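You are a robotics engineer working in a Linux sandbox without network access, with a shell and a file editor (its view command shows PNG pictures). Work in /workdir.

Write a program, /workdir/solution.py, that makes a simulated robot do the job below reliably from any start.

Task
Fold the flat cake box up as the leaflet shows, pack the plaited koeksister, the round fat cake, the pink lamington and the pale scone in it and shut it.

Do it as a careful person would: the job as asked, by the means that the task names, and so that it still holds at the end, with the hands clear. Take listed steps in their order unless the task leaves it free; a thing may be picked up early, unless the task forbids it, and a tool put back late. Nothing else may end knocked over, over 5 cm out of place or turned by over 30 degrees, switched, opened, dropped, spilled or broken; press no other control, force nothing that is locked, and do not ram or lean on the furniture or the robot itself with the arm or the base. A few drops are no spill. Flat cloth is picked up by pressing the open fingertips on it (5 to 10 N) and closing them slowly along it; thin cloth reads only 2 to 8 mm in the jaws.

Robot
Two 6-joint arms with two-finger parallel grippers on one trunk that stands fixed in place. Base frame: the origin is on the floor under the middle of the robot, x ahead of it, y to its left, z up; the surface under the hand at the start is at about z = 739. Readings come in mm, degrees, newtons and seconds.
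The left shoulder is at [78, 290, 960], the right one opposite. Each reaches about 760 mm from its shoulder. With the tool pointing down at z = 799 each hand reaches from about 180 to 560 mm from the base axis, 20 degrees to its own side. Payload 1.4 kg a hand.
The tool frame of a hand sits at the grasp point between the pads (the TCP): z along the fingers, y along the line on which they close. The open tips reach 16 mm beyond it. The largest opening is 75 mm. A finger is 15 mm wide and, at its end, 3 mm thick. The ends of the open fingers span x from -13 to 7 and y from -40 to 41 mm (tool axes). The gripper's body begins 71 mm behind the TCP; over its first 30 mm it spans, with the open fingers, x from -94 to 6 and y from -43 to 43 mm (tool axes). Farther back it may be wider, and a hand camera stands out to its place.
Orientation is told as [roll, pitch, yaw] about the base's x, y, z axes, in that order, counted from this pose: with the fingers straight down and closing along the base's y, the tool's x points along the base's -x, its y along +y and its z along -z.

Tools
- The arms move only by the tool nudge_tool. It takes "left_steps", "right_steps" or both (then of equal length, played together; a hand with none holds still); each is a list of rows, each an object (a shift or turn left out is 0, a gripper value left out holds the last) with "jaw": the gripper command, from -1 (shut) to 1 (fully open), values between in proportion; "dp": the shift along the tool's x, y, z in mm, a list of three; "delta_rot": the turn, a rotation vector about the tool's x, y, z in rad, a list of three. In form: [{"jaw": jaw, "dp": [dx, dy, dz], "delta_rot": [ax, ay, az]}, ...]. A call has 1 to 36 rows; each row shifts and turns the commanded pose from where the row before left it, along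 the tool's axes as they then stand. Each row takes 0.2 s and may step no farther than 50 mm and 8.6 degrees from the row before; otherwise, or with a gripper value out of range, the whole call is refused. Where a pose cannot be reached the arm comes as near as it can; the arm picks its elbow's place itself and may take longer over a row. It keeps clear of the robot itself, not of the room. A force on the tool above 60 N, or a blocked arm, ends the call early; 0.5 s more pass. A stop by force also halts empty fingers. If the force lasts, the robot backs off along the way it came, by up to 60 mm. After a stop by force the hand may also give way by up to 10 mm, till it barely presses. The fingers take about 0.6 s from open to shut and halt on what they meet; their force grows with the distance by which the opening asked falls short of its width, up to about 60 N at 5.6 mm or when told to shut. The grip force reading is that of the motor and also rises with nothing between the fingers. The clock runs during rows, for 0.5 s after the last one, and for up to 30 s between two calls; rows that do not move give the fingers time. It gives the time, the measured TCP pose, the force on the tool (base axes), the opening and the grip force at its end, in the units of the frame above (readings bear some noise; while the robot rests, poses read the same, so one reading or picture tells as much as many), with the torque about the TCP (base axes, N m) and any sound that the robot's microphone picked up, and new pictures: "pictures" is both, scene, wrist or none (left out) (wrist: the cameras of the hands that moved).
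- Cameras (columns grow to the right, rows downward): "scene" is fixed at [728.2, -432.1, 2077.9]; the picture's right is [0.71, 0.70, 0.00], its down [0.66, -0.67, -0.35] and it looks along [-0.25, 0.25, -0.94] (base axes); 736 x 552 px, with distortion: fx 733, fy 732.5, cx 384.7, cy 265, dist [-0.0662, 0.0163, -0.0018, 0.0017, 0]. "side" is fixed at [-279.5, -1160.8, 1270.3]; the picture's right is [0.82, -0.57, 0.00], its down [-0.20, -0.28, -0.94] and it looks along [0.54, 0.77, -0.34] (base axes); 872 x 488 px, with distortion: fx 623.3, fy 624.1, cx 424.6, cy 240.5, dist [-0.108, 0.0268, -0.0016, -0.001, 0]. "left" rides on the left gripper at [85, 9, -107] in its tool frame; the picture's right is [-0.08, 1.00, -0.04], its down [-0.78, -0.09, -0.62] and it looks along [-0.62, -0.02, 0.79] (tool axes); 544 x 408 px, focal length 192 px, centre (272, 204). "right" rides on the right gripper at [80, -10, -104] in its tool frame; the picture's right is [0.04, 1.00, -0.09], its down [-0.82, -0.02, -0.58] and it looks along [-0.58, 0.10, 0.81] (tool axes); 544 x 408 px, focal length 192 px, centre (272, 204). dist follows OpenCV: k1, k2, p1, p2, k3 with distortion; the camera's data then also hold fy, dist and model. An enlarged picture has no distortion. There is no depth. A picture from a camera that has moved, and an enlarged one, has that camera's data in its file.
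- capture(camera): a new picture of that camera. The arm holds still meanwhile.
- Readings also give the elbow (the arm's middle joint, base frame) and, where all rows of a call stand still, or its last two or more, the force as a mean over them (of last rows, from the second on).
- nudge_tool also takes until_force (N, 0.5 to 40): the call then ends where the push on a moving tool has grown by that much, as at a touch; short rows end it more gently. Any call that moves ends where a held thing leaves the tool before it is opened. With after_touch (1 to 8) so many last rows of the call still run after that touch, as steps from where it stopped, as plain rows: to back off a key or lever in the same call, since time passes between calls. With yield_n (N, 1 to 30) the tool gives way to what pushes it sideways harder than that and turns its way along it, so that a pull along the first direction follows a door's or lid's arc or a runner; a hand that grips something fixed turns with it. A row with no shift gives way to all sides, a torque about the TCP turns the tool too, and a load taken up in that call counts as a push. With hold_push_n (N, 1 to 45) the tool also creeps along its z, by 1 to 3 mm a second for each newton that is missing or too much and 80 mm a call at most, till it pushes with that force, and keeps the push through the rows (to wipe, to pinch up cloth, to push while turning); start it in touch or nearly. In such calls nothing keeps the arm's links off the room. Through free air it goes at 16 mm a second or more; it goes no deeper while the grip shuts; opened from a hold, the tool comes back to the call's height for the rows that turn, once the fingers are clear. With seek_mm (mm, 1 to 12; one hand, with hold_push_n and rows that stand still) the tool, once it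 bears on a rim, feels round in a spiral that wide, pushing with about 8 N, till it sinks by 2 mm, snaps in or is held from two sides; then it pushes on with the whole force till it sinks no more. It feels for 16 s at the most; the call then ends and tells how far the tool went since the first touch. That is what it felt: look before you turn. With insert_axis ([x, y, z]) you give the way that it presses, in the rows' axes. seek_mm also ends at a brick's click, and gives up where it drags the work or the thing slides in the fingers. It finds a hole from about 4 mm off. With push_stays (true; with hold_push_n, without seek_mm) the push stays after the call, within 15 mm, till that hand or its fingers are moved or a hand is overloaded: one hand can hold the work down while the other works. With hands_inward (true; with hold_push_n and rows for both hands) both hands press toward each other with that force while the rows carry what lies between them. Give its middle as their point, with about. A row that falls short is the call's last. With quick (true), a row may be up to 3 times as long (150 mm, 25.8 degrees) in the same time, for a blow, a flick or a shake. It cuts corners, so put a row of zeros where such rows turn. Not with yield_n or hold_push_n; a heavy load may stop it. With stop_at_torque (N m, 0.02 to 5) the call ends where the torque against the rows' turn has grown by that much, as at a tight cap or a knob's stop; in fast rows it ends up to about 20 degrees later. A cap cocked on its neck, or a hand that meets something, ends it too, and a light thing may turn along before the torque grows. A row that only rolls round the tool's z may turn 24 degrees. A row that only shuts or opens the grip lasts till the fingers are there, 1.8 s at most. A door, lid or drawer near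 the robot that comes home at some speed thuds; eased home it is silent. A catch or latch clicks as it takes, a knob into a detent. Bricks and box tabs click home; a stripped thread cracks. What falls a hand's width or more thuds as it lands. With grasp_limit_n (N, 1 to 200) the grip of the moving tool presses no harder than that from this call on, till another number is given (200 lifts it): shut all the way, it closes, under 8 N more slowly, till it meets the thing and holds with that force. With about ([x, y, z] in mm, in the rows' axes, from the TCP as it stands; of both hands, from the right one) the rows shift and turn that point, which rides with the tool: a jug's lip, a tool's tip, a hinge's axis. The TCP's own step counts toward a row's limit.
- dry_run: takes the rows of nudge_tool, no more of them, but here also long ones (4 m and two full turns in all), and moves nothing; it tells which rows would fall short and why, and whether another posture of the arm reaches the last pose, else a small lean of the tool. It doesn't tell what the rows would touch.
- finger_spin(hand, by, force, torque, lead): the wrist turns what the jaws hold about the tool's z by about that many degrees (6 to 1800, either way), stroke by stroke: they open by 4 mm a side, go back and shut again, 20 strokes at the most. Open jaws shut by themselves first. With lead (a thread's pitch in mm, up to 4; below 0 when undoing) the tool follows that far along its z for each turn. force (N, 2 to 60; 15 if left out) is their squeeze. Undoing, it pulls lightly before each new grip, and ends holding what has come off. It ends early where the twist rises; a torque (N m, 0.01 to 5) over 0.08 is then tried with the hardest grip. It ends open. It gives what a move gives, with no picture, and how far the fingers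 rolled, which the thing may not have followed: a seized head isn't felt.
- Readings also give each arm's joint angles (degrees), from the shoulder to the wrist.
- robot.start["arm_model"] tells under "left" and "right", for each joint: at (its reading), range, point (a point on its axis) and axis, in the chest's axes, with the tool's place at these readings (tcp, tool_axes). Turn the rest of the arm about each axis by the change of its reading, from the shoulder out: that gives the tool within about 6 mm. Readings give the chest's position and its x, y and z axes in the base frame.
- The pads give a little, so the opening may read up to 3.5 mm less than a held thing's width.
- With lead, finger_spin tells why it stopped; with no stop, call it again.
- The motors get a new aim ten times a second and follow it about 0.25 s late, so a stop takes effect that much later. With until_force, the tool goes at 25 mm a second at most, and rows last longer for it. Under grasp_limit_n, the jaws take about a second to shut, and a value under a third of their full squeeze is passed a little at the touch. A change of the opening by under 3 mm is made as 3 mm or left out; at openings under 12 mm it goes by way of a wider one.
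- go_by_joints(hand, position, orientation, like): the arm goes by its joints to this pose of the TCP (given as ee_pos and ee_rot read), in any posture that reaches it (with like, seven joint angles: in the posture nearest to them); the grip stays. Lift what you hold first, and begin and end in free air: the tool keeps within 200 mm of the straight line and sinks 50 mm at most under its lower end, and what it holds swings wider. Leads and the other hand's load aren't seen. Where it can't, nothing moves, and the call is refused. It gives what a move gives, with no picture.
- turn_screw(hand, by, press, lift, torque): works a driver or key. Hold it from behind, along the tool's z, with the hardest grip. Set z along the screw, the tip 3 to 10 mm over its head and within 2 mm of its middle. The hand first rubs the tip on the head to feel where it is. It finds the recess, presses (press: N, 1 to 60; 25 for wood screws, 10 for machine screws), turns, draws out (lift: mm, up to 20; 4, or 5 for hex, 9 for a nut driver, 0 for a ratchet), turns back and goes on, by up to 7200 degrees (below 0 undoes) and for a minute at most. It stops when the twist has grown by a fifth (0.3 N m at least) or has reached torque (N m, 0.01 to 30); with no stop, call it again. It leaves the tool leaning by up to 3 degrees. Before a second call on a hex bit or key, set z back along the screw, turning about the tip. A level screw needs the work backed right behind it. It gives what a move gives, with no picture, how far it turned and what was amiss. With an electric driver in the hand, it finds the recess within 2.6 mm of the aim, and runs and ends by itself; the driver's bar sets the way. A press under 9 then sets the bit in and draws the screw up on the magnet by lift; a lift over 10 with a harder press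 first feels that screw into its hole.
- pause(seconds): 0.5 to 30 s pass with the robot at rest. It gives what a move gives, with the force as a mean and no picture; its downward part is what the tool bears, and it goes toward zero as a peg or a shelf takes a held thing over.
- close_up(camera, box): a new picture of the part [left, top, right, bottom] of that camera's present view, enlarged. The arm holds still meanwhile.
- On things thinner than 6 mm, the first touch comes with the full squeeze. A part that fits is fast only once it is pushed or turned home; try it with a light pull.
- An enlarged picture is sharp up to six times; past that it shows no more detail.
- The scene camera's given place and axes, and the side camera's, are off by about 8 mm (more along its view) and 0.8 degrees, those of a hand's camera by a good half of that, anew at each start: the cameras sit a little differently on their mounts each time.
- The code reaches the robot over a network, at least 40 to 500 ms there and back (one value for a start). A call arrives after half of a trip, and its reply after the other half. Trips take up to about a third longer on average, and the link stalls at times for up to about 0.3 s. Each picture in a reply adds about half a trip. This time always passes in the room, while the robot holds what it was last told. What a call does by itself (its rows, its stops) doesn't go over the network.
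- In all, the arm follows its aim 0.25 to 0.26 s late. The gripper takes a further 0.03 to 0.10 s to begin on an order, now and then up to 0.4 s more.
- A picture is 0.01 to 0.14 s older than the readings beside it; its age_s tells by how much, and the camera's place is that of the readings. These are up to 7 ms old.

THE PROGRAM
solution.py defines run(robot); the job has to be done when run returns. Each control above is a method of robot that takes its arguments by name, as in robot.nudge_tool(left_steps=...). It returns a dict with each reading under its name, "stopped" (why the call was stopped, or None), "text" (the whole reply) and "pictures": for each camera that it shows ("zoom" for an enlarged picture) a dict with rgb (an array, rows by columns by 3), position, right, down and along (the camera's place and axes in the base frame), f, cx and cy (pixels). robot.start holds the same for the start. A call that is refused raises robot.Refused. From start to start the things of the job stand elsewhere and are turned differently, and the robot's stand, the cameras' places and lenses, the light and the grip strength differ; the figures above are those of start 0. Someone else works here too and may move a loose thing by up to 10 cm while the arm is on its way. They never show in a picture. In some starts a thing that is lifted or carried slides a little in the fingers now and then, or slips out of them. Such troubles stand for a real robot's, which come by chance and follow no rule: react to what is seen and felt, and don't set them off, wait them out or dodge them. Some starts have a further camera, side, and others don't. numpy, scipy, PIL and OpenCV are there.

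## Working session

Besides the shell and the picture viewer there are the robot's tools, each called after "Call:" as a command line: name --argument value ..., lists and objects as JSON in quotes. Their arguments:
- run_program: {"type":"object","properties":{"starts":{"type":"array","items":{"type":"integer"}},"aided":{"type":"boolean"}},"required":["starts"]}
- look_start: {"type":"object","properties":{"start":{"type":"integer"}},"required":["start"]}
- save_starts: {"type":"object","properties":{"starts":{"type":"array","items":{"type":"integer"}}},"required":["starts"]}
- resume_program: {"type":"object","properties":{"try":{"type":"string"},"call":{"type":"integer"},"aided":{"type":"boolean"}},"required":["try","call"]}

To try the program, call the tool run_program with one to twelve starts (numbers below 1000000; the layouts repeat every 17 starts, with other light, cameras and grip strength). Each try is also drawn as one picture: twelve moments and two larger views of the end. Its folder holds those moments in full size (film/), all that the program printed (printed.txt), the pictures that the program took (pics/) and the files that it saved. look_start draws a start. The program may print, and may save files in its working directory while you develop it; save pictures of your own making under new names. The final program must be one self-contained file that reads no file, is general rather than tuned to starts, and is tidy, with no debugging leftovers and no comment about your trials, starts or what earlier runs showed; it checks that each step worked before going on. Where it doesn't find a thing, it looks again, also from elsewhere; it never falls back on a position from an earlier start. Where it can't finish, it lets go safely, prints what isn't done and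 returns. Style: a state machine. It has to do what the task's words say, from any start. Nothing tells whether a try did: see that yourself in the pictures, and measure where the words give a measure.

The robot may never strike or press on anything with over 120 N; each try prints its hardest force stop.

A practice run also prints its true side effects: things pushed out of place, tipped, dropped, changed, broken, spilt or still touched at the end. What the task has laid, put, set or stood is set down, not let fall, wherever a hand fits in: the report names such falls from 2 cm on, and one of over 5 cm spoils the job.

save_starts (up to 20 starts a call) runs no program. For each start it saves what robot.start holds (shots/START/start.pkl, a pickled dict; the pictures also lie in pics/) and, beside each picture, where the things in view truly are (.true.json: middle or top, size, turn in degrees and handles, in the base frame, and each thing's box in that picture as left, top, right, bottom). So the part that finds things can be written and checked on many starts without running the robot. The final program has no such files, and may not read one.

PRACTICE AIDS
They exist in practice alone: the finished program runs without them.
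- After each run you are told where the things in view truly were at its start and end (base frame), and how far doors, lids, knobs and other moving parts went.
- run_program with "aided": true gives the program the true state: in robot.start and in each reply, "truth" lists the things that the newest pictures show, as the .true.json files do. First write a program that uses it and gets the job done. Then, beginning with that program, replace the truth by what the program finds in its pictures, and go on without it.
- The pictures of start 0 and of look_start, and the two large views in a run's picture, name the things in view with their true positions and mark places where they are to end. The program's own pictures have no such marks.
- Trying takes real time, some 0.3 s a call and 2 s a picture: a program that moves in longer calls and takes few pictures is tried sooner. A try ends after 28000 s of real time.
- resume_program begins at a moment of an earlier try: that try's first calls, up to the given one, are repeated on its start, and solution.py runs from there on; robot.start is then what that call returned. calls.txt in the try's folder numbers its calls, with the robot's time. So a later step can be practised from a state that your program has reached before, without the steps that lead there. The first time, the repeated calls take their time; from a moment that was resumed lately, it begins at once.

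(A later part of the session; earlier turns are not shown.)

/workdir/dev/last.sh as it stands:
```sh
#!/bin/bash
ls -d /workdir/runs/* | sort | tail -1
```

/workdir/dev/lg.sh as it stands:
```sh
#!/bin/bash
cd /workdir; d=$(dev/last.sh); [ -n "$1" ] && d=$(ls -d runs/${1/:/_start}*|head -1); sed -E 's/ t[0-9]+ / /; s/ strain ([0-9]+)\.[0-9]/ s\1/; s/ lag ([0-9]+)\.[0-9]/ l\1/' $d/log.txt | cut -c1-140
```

```bash
cd /workdir && sed -n '/    def tuck(/,/    def raise_lid/p' dev/k5_fold.py; sed -n '/^class Stance/,/^class Hands/p' dev/k5_fold.py; sed -n '/    def guide/,/^class Room/p' dev/k3_motion.py
```

```text
    def tuck(self, arm):
        """Push the front wall upright with one fingertip and the inner wall down with the other, and shut the jaws on the
        doubled wall; gives the steps that hold it upright, let it go and leave it."""
        def scoop(stance, front, off=2.5, back=0.0):
            y, z = turn(Z, front)[:2, :2] @ (38, -off) + back * heading(32)[:2]
            return stance.step(y, z, np.interp(front, (50, 90), (-58, -50)), FULL_OPENING, OUTER)

        now = self.box.folds["front"]
        stance = self.stance(arm, "front", lambda s: [scoop(s, now, 10, 32), scoop(s, 90), s.step(-3.4, 22, 0, 9), s.step(8, 80, -20, 50)],
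                             ((-50, -40), (37, 30, 22)))
        self.room.go(arm, scoop(stance, now, 10, 32), grasp_limit_n=FULL_GRIP)
        self.rig.guide(arm, [scoop(stance, now, 10, 16), scoop(stance, now, 9)]
                       + [scoop(stance, front) for front in (*np.linspace(now, 94, 5)[1:], 94)]
                       + [stance.step(*row, OUTER) for row in ((-1, 40, -50, 52), (0, 34, -44, 46), (1, 27, -35, 42),
                                                               (1.5, 21, -24, 37), (1.5, 18, -16, 29))])
        self.rig.move(arm, [stance.step(-7, 18, -9, down=6)], 4, rest=3, grasp_limit_n=12)
        z = stance.place(arm, MIDDLE)[1]
        if arm.width > 35 or z > 34:
            raise Trouble("the inner wall doesn't go down")
        return [stance.step(-3.4, z, 0), stance.step(-3.4, z, 0, 50), stance.step(8, 80, -20, 50)]

    def press_ridge(self, arm, look):
        """Press on the doubled wall's ridge till both tabs click into their slots. The other hand holds the wall by turns
        loosely, which lets the top crease give, and snugly, which keeps the tabs over the slots."""
        def steps(angles, x):
            tip = TIP + SHUT / 2 * np.sign(angles[2]) * Y
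            step = Step(self.box.pose @ placed(attitude(*angles), (x, WALL_Y - 3.5, HEIGHT + 1), tip), SHUT)
            return [above(step, height) for height in (30, 16, 9, 4, 0)] + [step._replace(force=-down * Z) for down in (10, 18, 24, 29)]

        def hold(opening, rest=4):
            self.rig.move(holder, [], opening=opening, rest=rest)

        def press():
            self.rig.guide(arm, way[2:5])
            with contextlib.suppress(GaveWay):
                for step in way[5:]:
                    self.rig.move(arm, [step], 10, rest=3)
                    if self.rig.clicks >= clicks + 2 or apply(inv(self.box.pose) @ arm.pose, TIP)[2] < HEIGHT - 10:
                        break
                hold(loose, 10)
            self.rig.move(arm, [Step(arm.pose), way[1]], 15, SHUT)

        holder, clicks = self.rig.other(arm), self.rig.clicks
        loose, thickness = min(holder.width + 8, 17.5), min(holder.width, 9.2)
        hold(loose)
        self.rig.move(holder, [], rest=2, grasp_limit_n=FULL_GRIP)
        look()
        attitudes = (-120, 12, -15), (-130, 16, -28), (-140, 16, -34), (110, -12, 0), (125, -12, 0)
        way = max(itertools.starmap(steps, itertools.product(attitudes, (45, 62))),
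                  key=lambda way: min(10, self.room.ease(arm, way[::4], PANELS)))
        log('ridge',self.room.ease(arm, way[::4], PANELS),apply(inv(self.box.pose)@way[4].pose,TIP),way[0].pose[:3,0]*10)
        self.room.go(arm, way[0], grasp_limit_n=FULL_GRIP)
        self.rig.move(arm, way[1:2], 10)
        for opening in (loose, *(thickness + more for more in (0.4, -0.4, 1.0, 0))):
            hold(opening)
            press()
            if self.rig.clicks >= clicks + 2:
                break
        self.rig.move(arm, way[:1])
        return self.rig.clicks > clicks

    def pin(self, arm, point, attitudes, opening=FULL_OPENING):
        """Hold the box on the table by pressing the fingertips on flat card; gives the steps that let it go again."""
        def steps(angles):
            step = Step(self.box.pose @ placed(attitude(*angles), (*point, CARD), TIP + 5.5 * X), opening, -14 * Z)
            return [withdrawn(above(step, 8), 72), above(step, 8), above(step, -1), step]

        way = max(map(steps, attitudes), key=lambda way: self.room.ease(arm, way))
        log('pin',self.room.ease(arm, way))
        self.room.go(arm, way[0], grasp_limit_n=FULL_GRIP)
        self.rig.move(arm, way[1:], 15)
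        return way[2::-1]

    def roll_in(self, tucker, presser, look):
        """Roll the inner wall over the ears and lock it; look() sees where that has shifted the box to."""
        unpin = self.pin(presser, (30, -36), itertools.product((-90,), (28, 22, 32)), 40)
        upright, loose, away = self.tuck(tucker)
        self.rig.move(presser, unpin, 15)
        self.rig.move(tucker, [upright], 6, rest=2, grasp_limit_n=30)
        self.rig.guide(tucker, [upright] * 2)
        self.box.folds.update(front=90.0, top=55.0, inner=120.0)
        locked = self.press_ridge(presser, look)
        self.box.folds.update(zip(("front", "top", "inner"), (90.0, 86.0, 94.0) if locked else (52.0, 33.0, 87.0)))
        self.rig.move(tucker, [loose] * 3 + [away])

    def on_lid(self, crease, panel, along, off, **folds):
        """The place (y, z) by a crease of a point that is so far along a panel of the lid, and off its outer face."""
        frame = inv(self.crease_frame(crease)) @ self.box.pose @ panel_poses({**self.box.folds, **folds})[panel]
        return apply(frame, (0, PANELS[panel][1][1] - along, -off))[1:]

    def raise_lid(self, arm, crease=112.0, angle=78.0):
class Stance:
    """How a hand stands at a crease. The frame has x along the crease, y toward the panel's edge, z up from the table."""

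    def __init__(self, frame, back, pitch):
        self.frame, self.axes = frame, attitude(back, pitch)
        self.tip = TIP + 5.5 * np.clip(pitch / 5, -1, 1) * X

    def step(self, y, z, roll, width=0.0, finger=MIDDLE, inward=0.0, down=0.0):
        """One fingertip at (y, z), the hand leaning inward by roll, and pushing inward and down with so many newtons."""
        part = self.tip + finger * width / 2 * self.axes[1]
        return Step(self.frame @ placed(turn(X, roll) @ self.axes, (0, y, z), part), width,
                    self.frame[:3, :3] @ (0, -inward, -down), part)

    def place(self, arm, finger):
        """Where one of the arm's fingertips is now, as (y, z)."""
        return apply(inv(self.frame) @ arm.pose, self.tip + finger * arm.width / 2 * self.axes[1])[1:]


def touch_down(hand):
    """The steps that bring a fingertip gently down on the card and press on it; hand(force) gives each."""
    return [above(hand(0), 5), *map(hand, (0, 0.1, 3, 20))]


class Hands:
    def guide(self, arm, steps, strain=30.0, **options):
        """Take a hand through steps against a light load, making up each time for how far it has stayed behind."""
        boost = arm.aim - arm.q
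        for step in steps:
            goal = arm.aim_at(step)
            self.play(arm, [np.r_[goal + boost, arm.opening if step.opening is None else step.opening]], 12, **options)
            boost += 0.8 * (goal - arm.q)
            log('  strain',gap(forward(arm.side, arm.aim)[0], arm.reading)[0],'lag',gap(forward(arm.side, goal)[0], arm.reading)[0])
            if gap(forward(arm.side, goal + boost)[0], arm.reading)[0] > strain:
                self.play(arm, [np.r_[arm.q, arm.opening]], 12)
                raise Trouble("something holds the %s hand back" % arm.side)

    def settle(self, arm):
        """After a call that was cut short, the motors may aim elsewhere than was thought; have them aim at where the hand is."""
        here, q, arm.sure = arm.reading, arm.q, False
        place = {key: list(self.reply[arm.side + name]) for key, name in
                 (("position", "_ee_pos"), ("orientation", "_ee_rot"), ("like", "_joint angles"))}
        with contextlib.suppress(Trouble):
            self.call("go_by_joints", hand=arm.side, **place)
            arm.command, arm.aim, arm.lead, arm.sure = here, q, np.zeros(6), True

    def wait(self, seconds):
        self.call("pause", seconds=seconds)

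    def look(self, name, points=None):
        """A new picture from a camera, enlarged to the part that shows these points."""
        camera = self.cameras[name]
        if name in SIDES:
            camera.pose = self.arms[name].pose @ self.arms[name].mount
        if points is None:
            picture = self.call("capture", camera=name)["pictures"][name]
        else:
            size = np.array(camera.rgb.shape[1::-1])
            pixels = np.clip(camera.project(points), 0, size)
            half = size / 2 * max(0.15, (np.ptp(pixels, axis=0) / size).max())
            middle = np.clip((pixels.min(0) + pixels.max(0)) / 2, half, size - half)
            part = np.r_[middle - half, middle + half].round().astype(int).tolist()
            picture = self.call("close_up", camera=name, box=part)["pictures"]["zoom"]
        view = View(picture, camera.palette)
        view.pose = camera.pose
        return view


class Room:
```

```bash
cd /workdir && dev/lg.sh 070:6 | awk '/== fold_front9 /{f=1} f' | head -62 | cut -c1-170; echo ------; dev/lg.sh 070:10 | awk '/^pin/{n++} n>=1' | head -28 | cut -c1-170;  echo ------; dev/lg.sh 070:11 | awk '/^pin/{n++} n>=1' | head -28 | cut -c1-170
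```

```text
== fold_front9 346 cpu 125.0
stance front 12.6 [ 0.  81.5  0. ] [-9.2  0.  -3.9]
#347 r[1 110 70] F[-3 -2 0] w73
#348 r[1 99 4] F[-2 -1 23] w73 |441,-318 y-6 F34 I83
#349 r[1 95 3] F[-2 0 23] w67 g8 |442,-316 y-6 F36 T6 I80
#350 r[0 81 21] F[-5 1 27] w49 g14 |439,-323 y-8 F92 T11 I39 nFE117 fFE104
#351 (r w49 g13)
#352 r[-4 99 78] F[-1 -1 -2] w75 |441,-323 y-8 F50 T7 I68 nFE92 fFE92
#353 r[-206 -12 187] F[4 1 3] w75
see q0.54 6s ERR:I=42(68) ERR:T=38(7)
== fold_front10 356 cpu 131.7
place [ 416.4 -156.9  744.3] -4.0
stance near side 4.5 [-86.5 -30.    0. ] [-9.4  0.  -3.4]
#357 r[-89 -24 85] F[-2 0 -2] w44
#358 r[-91 -24 40] F[1 0 1] w44
#359 r[-85 -25 38] F[1 1 -1] w2 g53 |436,-322 y-8 nS90
#360 r[-86 -25 39] F[-1 -2 0] w2 g53 |414,-144 y-5
#361 r[-86 -26 87] F[0 2 -5] w44 |415,-144 y-5
#362 r[-186 -108 262] F[2 -1 -1] w75
see q0.53 3s ERR:I=41(68) ERR:T=39(7)
== fold_front11 365 cpu 135.6
pin 27.4
#366 r[27 -57 81] F[-7 -2 0] w40
#367 r[26 -33 5] F[0 -1 15] w40 |414,-144 y-5
stance front 8.2 [-50.   81.5   0. ] [-8.  0. -6.]
#368 l[-48 126 70] F[-3 0 4] w74
#369 l[-45 111 62] F[-1 1 3] w74 s1 l1
#370 l[-45 96 55] F[-2 1 2] w74 s1 l1
#371 l[-45 87 62] F[0 1 -5] w74 F52 s2 l2
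#372 l[-45 81 64] F[-1 2 -5] w74 F60 s6 l4
#373 l[-45 71 66] F[-2 3 -2] w74 F73 s8 l3
#374 l[-46 62 67] F[-4 7 1] w74 |415,-144 y-5 F86 s10 l2
#375 l[-46 62 67] F[-6 6 3] w75 g2 F86 s11 l1
#376 l[-45 68 61] F[0 2 2] w52 |414,-146 y-4 F89 s11 l1
#377 l[-44 68 56] F[-1 3 -3] w46 s7 l4
#378 l[-43 66 49] F[-4 7 3] w43 |415,-148 y-5 F90 I82 s6 l9
#379 l[-41 66 40] F[-1 1 4] w37 |415,-148 y-4 T12 I103 s13 l10
#380 l[-40 68 37] F[-4 8 5] w28 T14 I118 fFE91 s22 l12
#381 l[-40 69 37] F[-1 2 -2] w28 g1
TROUBLE something holds the left hand back
== fold_front12 381 cpu 135.9
#382 l[-60 79 99] F[0 0 -2] w74 F51 T8 I78 fFE88
#383 l[-60 80 98] F[-3 5 0] w74
#384 r[35 -48 74] F[0 1 -2] w75 |401,-146 y-4 fS82
#385 r[34 -47 74] F[0 0 0] w75
#386 r[-159 -243 186] F[0 0 1] w75
#387 l[-132 363 182] F[2 -2 0] w74
see q0.52 5s ERR:I=56(78) ERR:T=33(8)
place [ 416.4 -156.9  744.3] -4.0
stance near side 14.0 [-86.5  -0.    0. ] [-9.4  0.  -3.4]
#391 r[-86 5 85] F[-1 -1 1] w44
#392 r[-88 4 38] F[1 0 2] w44
#393 r[-87 1 36] F[-1 -1 0] w2 g53 |399,-146 y-5
#394 r[-86 2 37] F[-2 0 0] w2 g53 |416,-140 y-4
#395 r[-85 2 84] F[1 2 -4] w44
#396 r[-185 -107 261] F[-1 1 0] w74
see q0.53 3s ERR:I=53(78) ERR:T=36(8)
== fold_front13 399 cpu 145.4
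pin 26.9
#400 r[32 -57 81] F[0 1 3] w39
#401 r[31 -32 5] F[1 -1 16] w39
stance front 8.1 [-50.   81.5   0. ] [-8.  0. -6.]
------
pin 40.6
#163 l[52 228 57] F[-3 1 1] w6
#164 l[57 174 8] F[5 0 15] w6 |446,-240 y-3
#165 r[110 -108 69] F[-2 0 0] w50
#166 r[95 -115 31] F[9 0 -1] w50
#167 r[98 -115 32] F[0 0 0] w2 g55 |445,-240 y-3 fS89 fBE-16
#168 r[67 -110 33] F[-5 0 1] w2 g55 |444,-240 y-3 fBE36
#169 r[52 -74 33] F[4 0 1] w2 g55 fBE97
#170 r[72 -45 33] F[-2 -2 2] w2 g55 |440,-238 y-5 fS88 fBE151
#171 |440,-237 y-5
#172 r[51 -76 33] F[-7 -2 2] w2 g55 |440,-238 y-4 fBE92
#173 r[55 -76 67] F[-8 -1 -1] w36 fBE89
#174 l[47 228 54] F[7 -2 -2] w6 |440,-238 y-5
#175 r[-216 -8 189] F[2 0 1] w75
#176 l[-191 442 189] F[1 -2 -1] w75
see q0.53 6s
== fold_ears1 179 cpu 53.1
pin 35.7
#180 l[50 229 58] F[-13 1 2] w6
#181 l[57 174 7] F[-9 3 17] w5
#182 r[-111 -108 67] F[-1 1 1] w50
#183 r[-96 -116 31] F[-4 1 -1] w50
#184 r[-96 -115 30] F[-2 1 0] w2 g55 |439,-238 y-5 nS90 nBE-14
#185 r[-63 -109 29] F[-2 1 1] w2 g55 F-1 nBE36
#186 r[-46 -74 30] F[6 2 0] w2 g55 nBE97
#187 r[-71 -41 30] F[6 2 0] w2 g55 |440,-238 y-5 TILT1 F-2 I1 nBE158
#188 t434
#189 r[-47 -76 31] F[-7 -1 2] w2 g55 |439,-238 y-5 F-0 I0 nBE94
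------
pin 44.7
#177 l[48 230 58] F[-9 3 3] w6
#178 l[55 175 6] F[0 1 16] w5
#179 r[114 -105 68] F[-4 0 -1] w50
#180 r[97 -115 33] F[7 1 -1] w50
#181 r[98 -116 34] F[0 1 1] w2 g56 fS89 fBE-15
#182 r[63 -110 34] F[-2 1 0] w2 g56 fBE37
#183 r[48 -74 34] F[3 0 1] w2 g56 fBE96
#184 r[70 -43 34] F[-7 0 1] w2 g56 |401,-246 y-2 fBE154
#185 t441
#186 r[48 -75 34] F[-6 0 1] w2 g56 fBE93
#187 r[50 -76 70] F[-2 -1 -2] w36 fBE91
#188 l[49 231 56] F[6 -3 -2] w6
#189 r[-106 39 190] F[1 1 2] w75
#190 l[-162 385 192] F[2 -1 0] w75
see q0.53 5s
== fold_ears1 193 cpu 63.7
pin 44.6
#194 l[49 230 58] F[-6 2 3] w7
#195 l[56 176 7] F[1 2 17] w6
#196 r[-111 -108 69] F[-1 1 1] w50
#197 r[-97 -115 35] F[-5 2 1] w50
#198 r[-97 -116 36] F[0 0 0] w2 g56 nS89 nBE-15
#199 r[-64 -108 35] F[-6 2 3] w2 g56 nBE37
#200 r[-49 -72 35] F[-4 0 2] w2 g56 nBE97
#201 r[-72 -42 36] F[3 2 5] w2 g56 F-1 nBE158
#202 t492
#203 r[-48 -76 35] F[-1 1 4] w2 g56 F-0 nBE94
```

```bash
cd /workdir && for s in 1 2 3 4 5 7 8 9 11 13 6 10; do echo "--- $s"; dev/lg.sh 070:$s | awk '/^stance front/ && ($4 ~ /^\[-(50|40)/) {n++; c=0} n==1 {c++; if(c==1 || (c>=9 && c<=17)) print}' | sed 's/ |[0-9,-]* y-\?[0-9]*//' | cut -c1-110; done
```

```text
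--- 1
stance front 8.9 [-50.   81.5   0. ] [-8.  0. -6.]
#322 l[-48 62 66] F[-1 3 -2] w74 F86 s20 l2
#323 l[-47 67 61] F[0 2 3] w52 g1 F90 fFE91 s19 l1
#324 l[-45 67 54] F[-2 5 -1] w46 I72 s17 l2
#325 l[-42 66 48] F[1 4 3] w43 I87 s12 l7
#326 l[-40 67 39] F[-3 7 8] w36 g2 T6 I110 s11 l8
#327 l[-38 70 32] F[-5 9 6] w28 g2 T7 I130 s14 l8
#328 l[-37 73 30] F[1 3 6] w18 g12 T18 I137 nFE90
#329 (l w18 g11) r[27 -58 79] F[-5 1 -2] w40 T19
#330 l[-36 76 28] F[-4 8 1] w11 g25 TILT1 T44 I128 B1
--- 2
stance front 7.8 [-50.   81.5   0. ] [-8.  0. -6.]
#383 l[-45 62 67] F[-2 4 1] w75 F88 s15 l1
#384 l[-43 68 60] F[0 2 2] w52 F90 s15 l1
#385 l[-41 68 55] F[-1 2 -1] w46 I70 s11 l4
#386 l[-38 67 48] F[-1 2 0] w41 T3 I90 s7 l8
#387 l[-37 67 41] F[-1 4 5] w36 T6 I109 s10 l10
#388 l[-36 69 35] F[-2 7 4] w28 g2 T8 I126 s18 l11
#389 l[-35 72 31] F[-1 2 7] w18 g9 T20 I134 nFE90 fFE90
#390 (l w18 g8) r[31 -54 83] F[0 1 -2] w40 T22
#391 l[-35 76 30] F[1 -3 -1] w11 g27 TILT1 T43 I128
--- 3
stance front 7.7 [-50.   81.5   0. ] [-8.  0. -6.]
#361 l[-45 64 65] F[0 4 -1] w75 F84 s17 l3
#362 l[-45 67 61] F[-1 2 3] w52 F90 s15 l1
#363 l[-43 67 56] F[0 3 -1] w46 I69 s11 l5
#364 l[-41 65 51] F[-1 3 -1] w43 T2 I84 s7 l10
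#365 l[-37 65 40] F[0 2 6] w37 T5 I108 s12 l10
#366 l[-36 69 34] F[-3 4 5] w29 T8 I126 fFE91 s19 l10
#367 l[-35 71 32] F[-2 2 8] w21 g9 T18 I131 nFE90 fFE90
#368 (l w20 g10) r[28 -54 78] F[0 0 -1] w40
#369 l[-37 76 30] F[-2 3 1] w11 g26 TILT1 T47 I126 fS88
--- 4
stance front 9.4 [-50.   81.5   0. ] [-8.  0. -6.]
#315 l[-45 63 67] F[0 4 -1] w75 s16 l1
#316 l[-46 69 60] F[0 2 2] w52 F90 fFE91 s16 l1
#317 l[-46 69 55] F[-3 5 2] w46 I72 s13 l3
#318 l[-44 67 51] F[-5 7 4] w43 g1 T2 I85 fFE92 s8 l9
#319 l[-40 68 39] F[-9 11 10] w35 g3 T6 I112 fFE90 s11 l8
#320 l[-38 71 32] F[-5 7 9] w27 g4 T8 I131 nFE90 s16 l8
#321 l[-37 73 31] F[-2 1 8] w20 g10 T18 I134
#322 (l w20 g9) r[29 -56 78] F[1 0 -3] w39
#323 l[-37 76 29] F[-1 5 0] w14 g26 TILT1 T37 I129
--- 5
stance front 6.7 [-50.   81.5   0. ] [-8.  0. -6.]
#330 l[-48 63 64] F[-2 3 -1] w75 F84 s20 l3
#331 l[-48 67 60] F[-1 1 1] w52 F90 s20 l1
#332 l[-45 68 54] F[1 0 -3] w46 s17 l3
#333 l[-43 67 47] F[-2 5 2] w42 F89 I82 s13 l6
#334 l[-42 66 41] F[-5 11 6] w36 F90 T14 I100 s11 l10
#335 l[-41 68 36] F[-7 11 6] w28 g2 T16 I119 nFE91 s15 l10
#336 l[-39 71 35] F[-2 4 10] w19 g8 T25 I127 nS86 fFE91
#337 (l w18 g9) r[32 -61 79] F[-6 0 -1] w40 T26
#338 l[-40 77 31] F[0 2 0] w10 g26 TILT1 T49 I125 nS88 fFE90
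--- 7
stance front 9.0 [-40.   81.5   0. ] [-8.  0. -6.]
#329 l[-34 64 65] F[-1 5 -3] w75 g2 s17 l3
#330 l[-36 68 61] F[1 1 3] w52 g1 F90 nFE92 s16 l1
#331 l[-34 68 54] F[0 3 0] w46 I72 s14 l3
#332 l[-31 67 48] F[1 2 1] w42 T3 I90 s11 l7
#333 l[-29 67 40] F[-6 9 5] w36 T6 I110 s13 l9
#334 l[-28 69 34] F[-5 8 7] w27 g1 T8 I129 s18 l9
#335 l[-27 70 31] F[-1 2 7] w20 g8 T18 I133 nFE90 fFE90
#336 (l w20 g7) r[29 -56 83] F[1 1 -2] w40
#337 l[-27 76 29] F[-3 8 2] w12 g27 TILT1 T42 I127 nS89 fS89
--- 8
stance front 8.0 [-50.   81.5   0. ] [-8.  0. -6.]
#359 l[-46 63 64] F[-1 4 0] w75 s20 l4
#360 l[-45 67 62] F[2 1 0] w52 F91 s17 l2
#361 l[-42 68 55] F[-1 3 0] w46 I70 s14 l3
#362 l[-39 67 48] F[1 1 1] w43 T3 I86 s9 l8
#363 l[-39 67 41] F[-1 4 3] w37 F90 T5 I107 s9 l10
#364 l[-38 69 35] F[-4 8 7] w28 F91 T8 I124 s15 l10
#365 l[-35 72 32] F[-1 1 10] w19 g9 T15 I136 nFE90 fFE90
#366 (l w19 g8) r[31 -56 83] F[1 1 -2] w40
#367 l[-37 75 31] F[-2 4 0] w14 g26 TILT1 T34 I131
--- 9
stance front 8.6 [-50.   81.5   0. ] [-8.  0. -6.]
#326 l[-45 63 66] F[1 2 -1] w75 s14 l1
#327 l[-46 69 61] F[-1 2 -1] w52 g2 F90 s15 l1
#328 l[-44 68 56] F[-2 5 -4] w46 F90 I70 s10 l4
#329 l[-42 66 49] F[-3 4 0] w44 T2 I87 s6 l8
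#330 l[-40 67 39] F[-1 4 5] w37 T6 I110 s10 l9
#331 l[-39 70 33] F[-5 9 7] w28 g2 T7 I129 s16 l9
#332 l[-39 72 31] F[-1 2 8] w18 g12 T21 I134 nFE90
#333 (l w18 g9) r[28 -57 82] F[-1 1 -4] w40 T22
#334 l[-37 77 29] F[4 -8 -2] w10 g26 T48 I126 fS89
--- 11
stance front 8.5 [-50.   81.5   0. ] [-8.  0. -6.]
#352 l[-45 63 67] F[1 2 -4] w75 s14 l2
#353 l[-44 67 62] F[-2 2 2] w52 F90 s12 l1
#354 l[-43 67 56] F[0 2 0] w46 I71 s9 l4
#355 l[-41 66 50] F[-2 3 0] w43 T2 I87 s7 l8
#356 l[-39 66 42] F[-4 5 2] w37 T5 I107 s13 l10
#357 l[-38 69 33] F[-1 3 5] w29 T7 I128 nFE91 s19 l9
#358 l[-37 72 30] F[0 2 8] w20 g9 T19 I133 nFE90 fFE90
#359 (l w20 g10) r[27 -56 80] F[-8 -1 0] w40 T20
#360 l[-37 76 29] F[-5 8 2] w12 g26 TILT1 T42 I127
--- 13
stance front 8.9 [-50.   81.5   0. ] [-8.  0. -6.]
#324 l[-46 63 67] F[-4 6 3] w75 s13 l2
#325 l[-45 68 60] F[-1 2 2] w52 F90 s14 l1
#326 l[-45 68 55] F[-3 7 -3] w46 g1 I74 s12 l3
#327 l[-42 68 47] F[-3 5 2] w40 T4 I95 fFE93 s11 l5
#328 l[-40 67 39] F[-4 6 7] w36 T7 I112 s14 l8
#329 l[-39 69 34] F[-7 12 13] w28 g3 T8 I128 fFE92 s19 l9
#330 l[-38 71 31] F[-3 4 9] w20 g10 T19 I134 nFE90 fFE90
#331 (l w20 g8) r[30 -58 81] F[0 0 -2] w40
#332 l[-38 76 30] F[3 -4 0] w13 g25 TILT1 T40 I128 fS89
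--- 6
stance front 8.2 [-50.   81.5   0. ] [-8.  0. -6.]
#375 l[-46 62 67] F[-6 6 3] w75 g2 F86 s11 l1
#376 l[-45 68 61] F[0 2 2] w52 F89 s11 l1
#377 l[-44 68 56] F[-1 3 -3] w46 s7 l4
#378 l[-43 66 49] F[-4 7 3] w43 F90 I82 s6 l9
#379 l[-41 66 40] F[-1 1 4] w37 T12 I103 s13 l10
#380 l[-40 68 37] F[-4 8 5] w28 T14 I118 fFE91 s22 l12
#381 l[-40 69 37] F[-1 2 -2] w28 g1
TROUBLE something holds the left hand back
== fold_front12 381 cpu 135.9
--- 10
stance front 9.9 [-50.   81.5   0. ] [-8.  0. -6.]
#322 l[-45 62 66] F[-1 3 0] w75 s15 l2
#323 l[-45 69 60] F[-4 3 -3] w52 F90 s15 l1
#324 l[-45 69 57] F[-1 3 -4] w46 I69 s10 l5
#325 l[-41 67 51] F[0 2 1] w43 T2 I84 s4 l11
#326 l[-40 67 40] F[-2 3 3] w38 T6 I109 s10 l11
#327 l[-38 72 36] F[-6 7 6] w30 F90 T7 I125 s20 l12
#328 l[-38 74 36] F[3 -6 -2] w28 g2 F88 I128
TROUBLE something holds the left hand back
== fold_front9 328 cpu 106.7
```

```bash
cd /workdir && cat dev/k6_cakes.py
```

```text
# ---------------------------------------------------------------- the cakes

# A cake's frame lies under its middle, with x along its length.
Cake = namedtuple("Cake", "kind pose size")
CAKE_SIZES = {"round cake": (51.0, 51.0, 27.5), "lamington": (44.0, 44.0, 27.0), "koeksister": (86.0, 30.0, 21.0)}
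CAKE_SEATS = (("round cake", (36, -36)), ("round cake", (-36, -36)), ("lamington", (47, 26)), ("koeksister", (-26, 24)))
PAD = np.array([-4.0, 0.0, 8.0])
SOFT_GRIP = 1.8


def cake_shape(kind):
    """Points on the surface of a cake of unit size."""
    around = np.array([heading(angle)[:2] for angle in range(0, 360, 15)])
    squareness, rings = {"round cake": (2, ((0, 0.85), (0.3, 1), (0.6, 0.95), (0.85, 0.7), (1, 0.3))),
                         "lamington": (9, ((0, 1), (0.9, 1), (1, 0.9))),
                         "koeksister": (2.6, ((0, 0.7), (0.5, 1), (1, 0.7)))}[kind]
    around = around / np.linalg.norm(around, squareness, axis=1, keepdims=True) / 2
    return np.concatenate([lifted(around * width, z) for z, width in rings])


def redness(rgb, palette, light):
    """From 0 to 1, by how much each pixel is redder than card would be; all the cakes are."""
    excess = rgb[..., 0] + 6 - (rgb[..., 1] + 6) * np.exp(palette.card[0])
    return np.clip((excess / light - 0.02) / 0.12, 0, 1).astype(np.float32)


def find_cakes(view, kinds, floor, low, high, blocks):
    """Those of the cakes that show between two corners of the table, beside the blocks."""
    plan, eye = Plan(view, floor + 14, low, high, 1.5), view.pose[:3, 3]
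    free = plan.shown.astype(np.uint8)
    for block in blocks:
        corners = cast(apply(block.pose, list(itertools.product((-1, 1), repeat=3)) * (block.half + 1)), eye, floor + 14)
        cv2.fillPoly(free, [cv2.convexHull(((corners - plan.points[0, 0]) / plan.cell)[:, 1::-1].round().astype(np.int32))], 0)
    red = redness(plan.rgb, view.palette, np.median(plan.rgb[plan.shown, 1]))
    pink = plan.tint[..., 1] > view.palette.card[1] + 0.15

    def match(kind):
        outline = cv2.convexHull((cake_shape(kind) * CAKE_SIZES[kind])[:, :2].astype(np.float32))[:, 0]
        shown = red * (pink == (kind == "lamington"))
        where, score = plan.match(shown * free, (1 - shown) * free, [outline], range(0, 180, 180 if kind == "round cake" else 5), (30, 7))
        return score, kind, where, outline

    cakes, kinds = [], list(kinds)
    while kinds:
        score, kind, where, outline = max(map(match, set(kinds)), key=lambda found: found[0])
        log('  ',kind[0],where[:2,3].round().astype(int),score*10)
        if score < 0.35:
            break
        kinds.remove(kind)
        free[within(1.1 * outline, apply(inv(where), plan.points.reshape(-1, 3))).reshape(free.shape)] = 0
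        where[:3, 3] = *cast(where[None, :3, 3], eye, floor + CAKE_SIZES[kind][2] / 2)[0, :2], floor
        cakes.append(Cake(kind, where, np.array(CAKE_SIZES[kind])))
    return cakes


def cake_shift(view, cake):
    """How far from its supposed place a cake shows, or None where it doesn't show close by."""
    red = redness(cv2.GaussianBlur(view.rgb, (0, 0), 1.0), view.palette, np.median(view.rgb[..., 1]))
    surface = apply(cake.pose, cake_shape(cake.kind) * cake.size)
    rim = surface[cv2.convexHull(view.project(surface).astype(np.float32), returnPoints=False).ravel()]
    rim = np.concatenate([np.linspace(a, b, int(np.linalg.norm(a - b) / 3) + 1, False) for a, b in zip(rim, np.roll(rim, 1, 0))])

    def contrast(shift):
        inner, outer = (view.project(rim.mean(0) + shift + np.multiply.outer(scales, rim - rim.mean(0)))
                        for scales in ((0.6, 0.8, 0.92), (1.08, 1.2)))
        return view.sample(inner, red).mean() - view.sample(outer, red).mean()

    best = max((np.array([x, y, 0.0]) for x, y in itertools.product(range(-16, 17, 2), repeat=2)), key=contrast)
    log('  shift',best,contrast(best)*10)
    return best if contrast(best) > 0.25 and np.linalg.norm(best) < 13 else None


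def cake_block(cake):
    return Block(shifted(cake.pose, cake.size[2] / 2 * Z), cake.size * ((0.44, 0.44, 0.5) if cake.kind == "round cake" else 0.5))


class Packer:
    """The moves that pack cakes."""

    def __init__(self, rig, room):
        self.rig, self.room = rig, room

    def worth(self, arm, steps, without=()):
        """How well the arm can take these steps, its fingers keeping clear of cakes and walls too; below 0 it can't."""
        ease = self.room.ease(arm, steps, without)
        if ease < 0:
            return -np.inf
        fingers = hand_balls(steps[0].opening, arm.mount)[:2 * len(FINGER_BALLS)]
        room = block_gap(np.c_[apply(steps[0].pose, fingers[:, :3]), fingers[:, 3]], self.room.blocks(("tray", "bottom", *without)))
        return 10 + min(ease, 10) + 2 * min(room, 5)

    @staticmethod
    def aloft(arm, hold):
        """Where the arm lifts a cake to from a hold, high enough to pass over the box's walls."""
        return Step(shifted(hold.pose, 70 * Z + 12 * unit((ARM_FOOT[arm.side] - hold.pose[:3, 3]) * (1, 1, 0))))

    def holds(self, arm, cake, spare):
        """For each pitch and roll of the hand, the worth of its best hold on a cake, and that hold."""
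        along, home = bearing(cake.pose[:, 0]), bearing(ARM_FOOT[arm.side] - cake.pose[:3, 3])
        backs = {"round cake": home + np.arange(-60, 61, 20), "lamington": along + np.arange(0, 360, 90),
                 "koeksister": along + np.array([0, 180])}[cake.kind]
        best = {}
        rolls = (-22, -11, 0, 11, 22) if cake.kind == "lamington" else (-12, -6, 0, 6, 12)
        for pitch, roll, back in itertools.product((5, 15, 25, 34), rolls, backs):
            opening = min(FULL_OPENING, cake.size[1] + spare + abs(roll) / 4)
            T = placed(attitude(back, pitch, roll), cake.pose[:3, 3] + 0.45 * cake.size[2] * Z, PAD)
            step = above(Step(T, opening), max(0, cake.pose[2, 3] + 3 - apply(T, tip_corners(opening))[:, 2].min()))
            worth = self.worth(arm, [step, above(step, 50), self.aloft(arm, step)]) - abs(roll) / 4 - abs(pitch - 20) / 10
            if worth > best.get((pitch, roll), (0, None))[0]:
                best[pitch, roll] = (worth, step)
        return best

    def plan(self, arm, cake, seat):
        """The holds in which the arm takes a cake and sets it down on a seat, or None."""
        surface = apply(seat, cake_shape(cake.kind) * cake.size)
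        if block_gap(np.c_[surface, np.zeros(len(surface))], list(self.room.fixtures.values())) < -5:
            return None
        takes = self.holds(arm, cake, 20)
        puts = self.holds(arm, cake._replace(pose=seat), 9) if takes else {}
        pairs = [(takes[a][0] + puts[b][0] - tilt / 2, takes[a][1], above(puts[b][1], cake.size[0] / 3 * sind(tilt)))
                 for a, b in itertools.product(takes, puts) for tilt in [np.hypot(*np.subtract(a, b))] if tilt < 23]
        log('plan',cake.kind,len(takes),len(puts),max([p[0] for p in pairs],default=0.0))
        return max(pairs, key=lambda pair: pair[0])[1:] if pairs else None

    def carry(self, arm, cake, take, put):
        """Look at a cake again from just above it, take it softly, and set it down."""
        self.room.go(arm, above(take, 45), rest=1, grasp_limit_n=FULL_GRIP)
        shift = cake_shift(self.rig.look(arm.side), cake)
        if shift is None:
            raise Trouble("the %s isn't where it was" % cake.kind)
        take = Step(shifted(take.pose, shift / 2), take.opening)
        self.rig.move(arm, [above(take, 25), take], 12)
        sink = abs(take.pose[2, 1]) * (take.opening - cake.size[1]) / 2
        self.rig.move(arm, [above(take, -sink)._replace(opening=cake.size[1] + 4)], 2)
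        self.grip_softly(arm, cake)
        try:
            for steps, speed in (([above(take, 5)], 3), ([above(take, 18)], 6), ([above(take, 50), self.aloft(arm, take)], 15)):
                self.rig.move(arm, steps, speed, arm.opening)
                self.keep_hold(arm, cake)
            self.room.go(arm, self.aloft(arm, put), 24)
        except Trouble:
            if arm.grip > SOFT_GRIP / 3 and gap(arm.pose, take.pose)[0] < 85:
                self.set_down(arm, take)
            raise
        self.keep_hold(arm, cake)
        self.set_down(arm, put)

    def keep_hold(self, arm, cake):
        """Close the jaws step by step till they feel the cake."""
        while arm.grip < SOFT_GRIP / 2.5:
            if arm.opening < 0.65 * cake.size[1]:
                raise Trouble("the %s isn't in the fingers" % cake.kind)
            self.rig.move(arm, [], opening=arm.opening - 3.1, rest=2)

    def grip_softly(self, arm, cake):
        """Close the jaws till they hold; small steps, which they can't take, go by way of a wider opening."""
        self.keep_hold(arm, cake)
        while arm.grip < SOFT_GRIP and arm.opening > 0.65 * cake.size[1]:
            for change in (3.1, -4.4):
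                self.rig.move(arm, [], opening=arm.opening + change, rest=2)

    def set_down(self, arm, hold):
        self.rig.move(arm, [above(hold, 50), above(hold, 12), hold], 10, arm.opening)
        self.rig.move(arm, [hold] * 4 + [above(hold, 50), self.aloft(arm, hold)], 12, min(FULL_OPENING, arm.width + 13))

    def shift_tray(self, arm, to):
        """Take the tray by its rim and slide it to a pose."""
        tray = self.room.fixtures["tray"]
        ways = []
        for point, normal in zip(*outline_samples(rectangle(2 * tray.half[:2] - 12), 38)):
            for back, pitch, roll, opening in itertools.product((90, -90), (0, 15, 30), (-20, -10, 0, 10, 20), (24, 44)):
                T = placed(attitude(bearing(normal) + back, pitch, roll), (*point, TRAY_FLOOR + pitch / 12))
                way = [Step(blend(tray.pose, to, s) @ T, opening) for s in (0, 0.5, 1)]
                lever = cross(apply(tray.pose, T[:3, 3]) - tray.pose[:3, 3], unit(to[:3, 3] - tray.pose[:3, 3]))[2]
                worth = self.worth(arm, way[::2] + [above(step, 45) for step in way[::2]])
                ways.append((worth - abs(lever) / 12 - pitch / 8 + opening * (0.15 - abs(roll) / 100), way))
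        worth, way = max(ways, key=lambda pair: pair[0])
        log('tray',worth,way[0].pose[:3,3],way[0].pose[:3,2]*10)
        if worth < -10:
            raise Trouble("the %s hand can't get at the tray" % arm.side)
        self.room.go(arm, above(way[0], 45), grasp_limit_n=FULL_GRIP)
        self.rig.move(arm, [way[0], way[0]._replace(force=-1.5 * Z)], 12)
        self.rig.move(arm, [], opening=0, rest=5, grasp_limit_n=20)
        if arm.width < 1.5:
            raise Trouble("the tray's rim isn't in the fingers")
        self.rig.move(arm, way[1:], 8, 0, rest=2)
        self.rig.move(arm, [Step(arm.pose)], opening=0)
        self.rig.move(arm, [Step(arm.pose)] * 3 + [above(Step(arm.pose), 45)], 12, 24)
        self.room.fixtures["tray"] = tray._replace(pose=to)
```

```bash
cd /workdir && dev/lg.sh 070:3 | awk '/== raise_back /{f=1} /== pack /{f=0} f' | sed 's/ |[0-9,-]* y-\?[0-9]*//' | cut -c1-150 | awk '{printf "%s; ", $0} /^==/{print ""}' | sed 's/#[0-9]* //g'
```

```text
== raise_back 537 cpu 188.2; 
l[-147 324 195] F[0 -1 3] w75; tray 8.0  r [520 165] 9.2  k [721  69] 7.6  l [594 148] 7.4  r [651  82] 5.3; plan round cake 20 9 57.2; l[87 281 55] F[-3 -1 2] w71 shift [2. 2. 0.] 8.97988; l[86 283 9] F[-1 0 1] w71; l[87 283 9] F[0 -1 1] w55; l[87 284 8] F[1 0 1] w52; l[85 283 7] F[-1 -1 1] w49; l[86 284 7] F[-1 0 1] w44 g2 STOP:stopped in row 3 (left hand): the held thing left the tool;; l[86 283 7] F[0 0 0] w44 g2; r[-125 -82 194] F[0 1 1] w75; r[-121 -84 191] F[0 1 -3] w75; l[87 282 10] F[5 1 -3] w44 g2; l[87 282 9] F[1 0 0] w49; l[87 282 9] F[0 1 0] w44 g2 STOP:stopped in row 3 (left hand): the held thing left the tool;; l[87 282 10] F[-1 0 0] w44 g2; r[-122 -83 191] F[0 0 1] w75; r[-122 -82 191] F[0 -1 -3] w75; l[87 282 10] F[2 0 -1] w44 g2; l[86 282 10] F[2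 0 -1] w48 g1; l[86 281 10] F[1 1 0] w42 g3 STOP:stopped in row 2 (left hand): the held thing left the tool;; (l w42 g3) l[86 282 10] F[0 0 0] w42 g3; (l w42 g3) r[-122 -82 192] F[0 -1 0] w75; (l w42 g3) r[-123 -83 192] F[5 1 2] w75; l[86 282 10] F[-1 -1 0] w42 g3; l[86 282 13] F[1 -1 -2] w42 g3; l[85 282 27] F[-2 0 -3] w42 g2; l[74 285 80] F[0 0 -1] w42 g3; l[28 -28 78] F[1 0 1] w42 g3; l[36 -37 9] F[1 -1 2] w42 g3; l[28 -27 78] F[5 -6 -2] w55; l[-188 249 194] F[2 -1 0] w75; see q0.52 4s ERR:nFE=96(90); == pack1 572 cpu 195.2; 
l[-150 323 195] F[1 0 1] w75; tray 8.8  r [ 456 -155] 7.6  l [594 148] 7.6  k [720  70] 7.6  r [653  81] 5.3; plan round cake 5 13 54.2; l[223 200 61] F[-5 1 1] w75 shift [0. 4. 0.] 6.4323893; l[222 205 14] F[1 0 0] w75; l[221 206 11] F[1 -1 1] w55; l[221 205 9] F[5 -2 1] w58; l[221 205 9] F[15 -5 -1] w51 g37; l[219 205 15] F[-14 4 1] w54; l[220 204 20] F[-2 0 0] w50 STOP:stopped in row 3 (left hand): the held thing left the tool;; l[219 204 17] F[-12 5 0] w50; r[-123 -84 192] F[0 0 0] w75; r[-122 -83 191] F[2 3 2] w75; l[221 205 19] F[-5 2 0] w50 g1; l[220 205 26] F[-2 0 0] w50; l[221 205 29] F[1 0 -1] w47; l[223 204 32] F[4 -1 -1] w44; l[222 204 32] F[1 0 0] w41; l[223 204 33] F[-1 0 -1] w38; l[223 204 33] F[4 -1 0] w35; l[223 204 33] F[0 0 -1] w32; TROUBLE the round cake isn't in the fingers; == pack2 593 cpu 197.1; 
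l[223 204 33] F[5 -2 0] w32; r[-122 -82 191] F[-1 1 -1] w75; l[-190 251 195] F[3 0 2] w75; see q0.52 3s ERR:nFE=96(90); l[-148 325 197] F[0 1 1] w75; tray 9.1  r [ 457 -153] 7.6  k [720  70] 7.6  l [594 148] 7.5  r [649  78] 5.3; plan round cake 5 13 54.6; l[218 199 56] F[-6 2 0] w72 shift [2. 2. 0.] 7.5158224; l[219 201 9] F[6 -2 1] w72; l[220 200 8] F[-4 1 1] w55; l[220 200 8] F[0 0 0] w52 g1 STOP:stopped in row 3 (left hand): the held thing left the tool;; l[220 200 8] F[-4 0 0] w52 g2; (l w52 g2) r[-122 -82 191] F[0 -1 0] w75; r[-122 -83 191] F[1 0 0] w75; l[220 200 9] F[0 0 -1] w52 g2; l[219 200 9] F[-2 0 0] w55; l[218 201 7] F[-3 1 0] w51 STOP:stopped in row 2 (left hand): the held thing left the tool;; l[218 201 7] F[1 -1 1] w50 g2; r[-122 -82 191] F[-1 0 -1] w75; r[-122 -83 191] F[1 0 0] w75; l[218 200 8] F[-4 1 0] w50 g2; l[218 200 7] F[0 0 1] w54; l[218 200 7] F[0 0 0] w49 g2 STOP:stopped in row 3 (left hand): the held thing left the tool;; (l w49 g2) l[218 200 8] F[0 0 0] w49 g2; (l w49 g2) r[-122 -82 191] F[0 1 -1] w75; (l w49 g2) r[-122 -83 191] F[-2 0 0] w75; l[220 201 11] F[16 -7 -2] w49 g3; l[220 201 17] F[3 -1 -4] w49 g2; l[218 201 25] F[13 -5 -4] w49 g2; l[206 206 76] F[16 -6 -1] w49 g2; l[-46 -25 74] F[7 -7 -1] w49 g2; l[-39 -35 7] F[-1 0 1] w49 g3; l[-42 -26 78] F[8 -9 -2] w62; l[-187 248 194] F[5 -1 2] w75; see q0.52 6s ERR:nW=104(98) ERR:nFE=96(90); == pack3 632 cpu 209.1; 
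l[-147 322 197] F[4 -1 3] w75; tray 9.2  k [721  69] 7.7  r [ 455 -153] 7.7  l [595 147] 7.6  r [ 380 -142] 4.7; plan lamington 16 12 56.6; l[160 270 57] F[-4 1 0] w64 shift [0. 2. 0.] 8.128256; l[161 270 10] F[-10 2 2] w64; l[161 269 9] F[-1 0 0] w48; l[160 269 8] F[-3 1 0] w45; l[160 270 7] F[0 0 0] w42; l[159 269 5] F[2 0 -1] w39; l[159 269 5] F[-4 0 -1] w35 g1; l[159 269 5] F[1 0 0] w38; l[160 269 6] F[0 0 0] w34 STOP:stopped in row 3 (left hand): the held thing left the tool;; l[160 269 6] F[0 1 0] w34; r[-120 -82 191] F[0 1 0] w75; r[-120 -82 191] F[0 0 0] w75; l[161 269 9] F[-3 1 0] w34; l[162 270 10] F[-2 0 0] w37; l[162 270 10] F[0 1 0] w33 g1; l[162 270 10] F[0 -1 0] w36; l[162 270 10] F[-1 1 0] w32 g2 STOP:stopped in row 3 (left hand): the held thing left the tool;; l[162 270 10] F[-1 -1 1] w32 g2; r[-120 -82 191] F[0 1 -1] w75; r[-120 -82 191] F[0 -1 1] w75; l[161 267 9] F[-15 2 1] w32 g2; l[161 268 14] F[10 -2 -1] w32 g1; l[160 268 23] F[0 1 -1] w32 g1; l[147 271 77] F[9 -2 -1] w32 g2; l[37 36 74] F[11 -12 0] w32 g1; l[46 27 9] F[2 -4 0] w32; l[38 35 76] F[-8 8 -1] w45; l[-145 325 196] F[1 -1 2] w75; see q0.52 3s ERR:nW=104(98) ERR:nFE=96(90); == pack4 666 cpu 213.8; 
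tray 9.3  r [ 455 -153] 8.3  k [721  69] 7.7  l [473 -87] 7.2  r [ 380 -141] 4.6; plan koeksister 0 0 0.0; plan koeksister 0 0 0.0; tray 36.6 [445.7 177.9 759.5] [  0.   0. -10.]; l[11 290 51] F[-9 0 1] w44; l[10 292 1] F[-7 0 3] w44; l[14 291 2] F[1 -1 0] w3 g23; l[-52 307 2] F[3 -1 -3] w3 g24; l[-51 307 1] F[-7 0 3] w3 g23; l[-49 305 46] F[0 1 -2] w24; == pack5 673 cpu 218.2; 
l[-185 250 196] F[2 -1 1] w75; tray 9.1  r [ 455 -153] 8.6  k [657  89] 7.6  l [473 -87] 7.2  r [ 384 -148] 4.8; plan koeksister 1 11 36.4; l[231 211 60] F[-3 0 0] w53 shift [0. 4. 0.] 7.47901; l[232 211 18] F[1 0 0] w53; l[229 212 10] F[-6 2 0] w34; l[229 211 11] F[3 0 0] w30 g2 STOP:stopped in row 2 (left hand): the held thing left the tool;; (l w30 g3) l[229 211 11] F[0 0 1] w30 g3; r[-120 -82 191] F[0 0 0] w75; (l w30 g2) r[-120 -82 191] F[0 0 -1] w75; l[230 214 13] F[-5 0 0] w30 g2; l[228 214 16] F[-2 1 -1] w30 g2; l[230 214 32] F[4 -1 -2] w30 g2; l[216 218 80] F[8 -2 0] w30 g2; l[-34 33 82] F[2 -3 0] w30 g2; l[-28 26 14] F[0 -1 1] w30 g2; l[-34 35 82] F[8 -11 0] w43; r[-94 -184 267] F[0 0 -1] w75; l[-144 321 197] F[1 -1 1] w75; see q0.52 6s ERR:nFE=96(90); == pack6 695 cpu 226.0; 
r[-120 -84 268] F[0 0 0] w75; tray 9.2  r [ 455 -153] 8.6  l [473 -87] 7.2  k [399 -87] 6.4  r [ 386 -147] 4.9; 
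```

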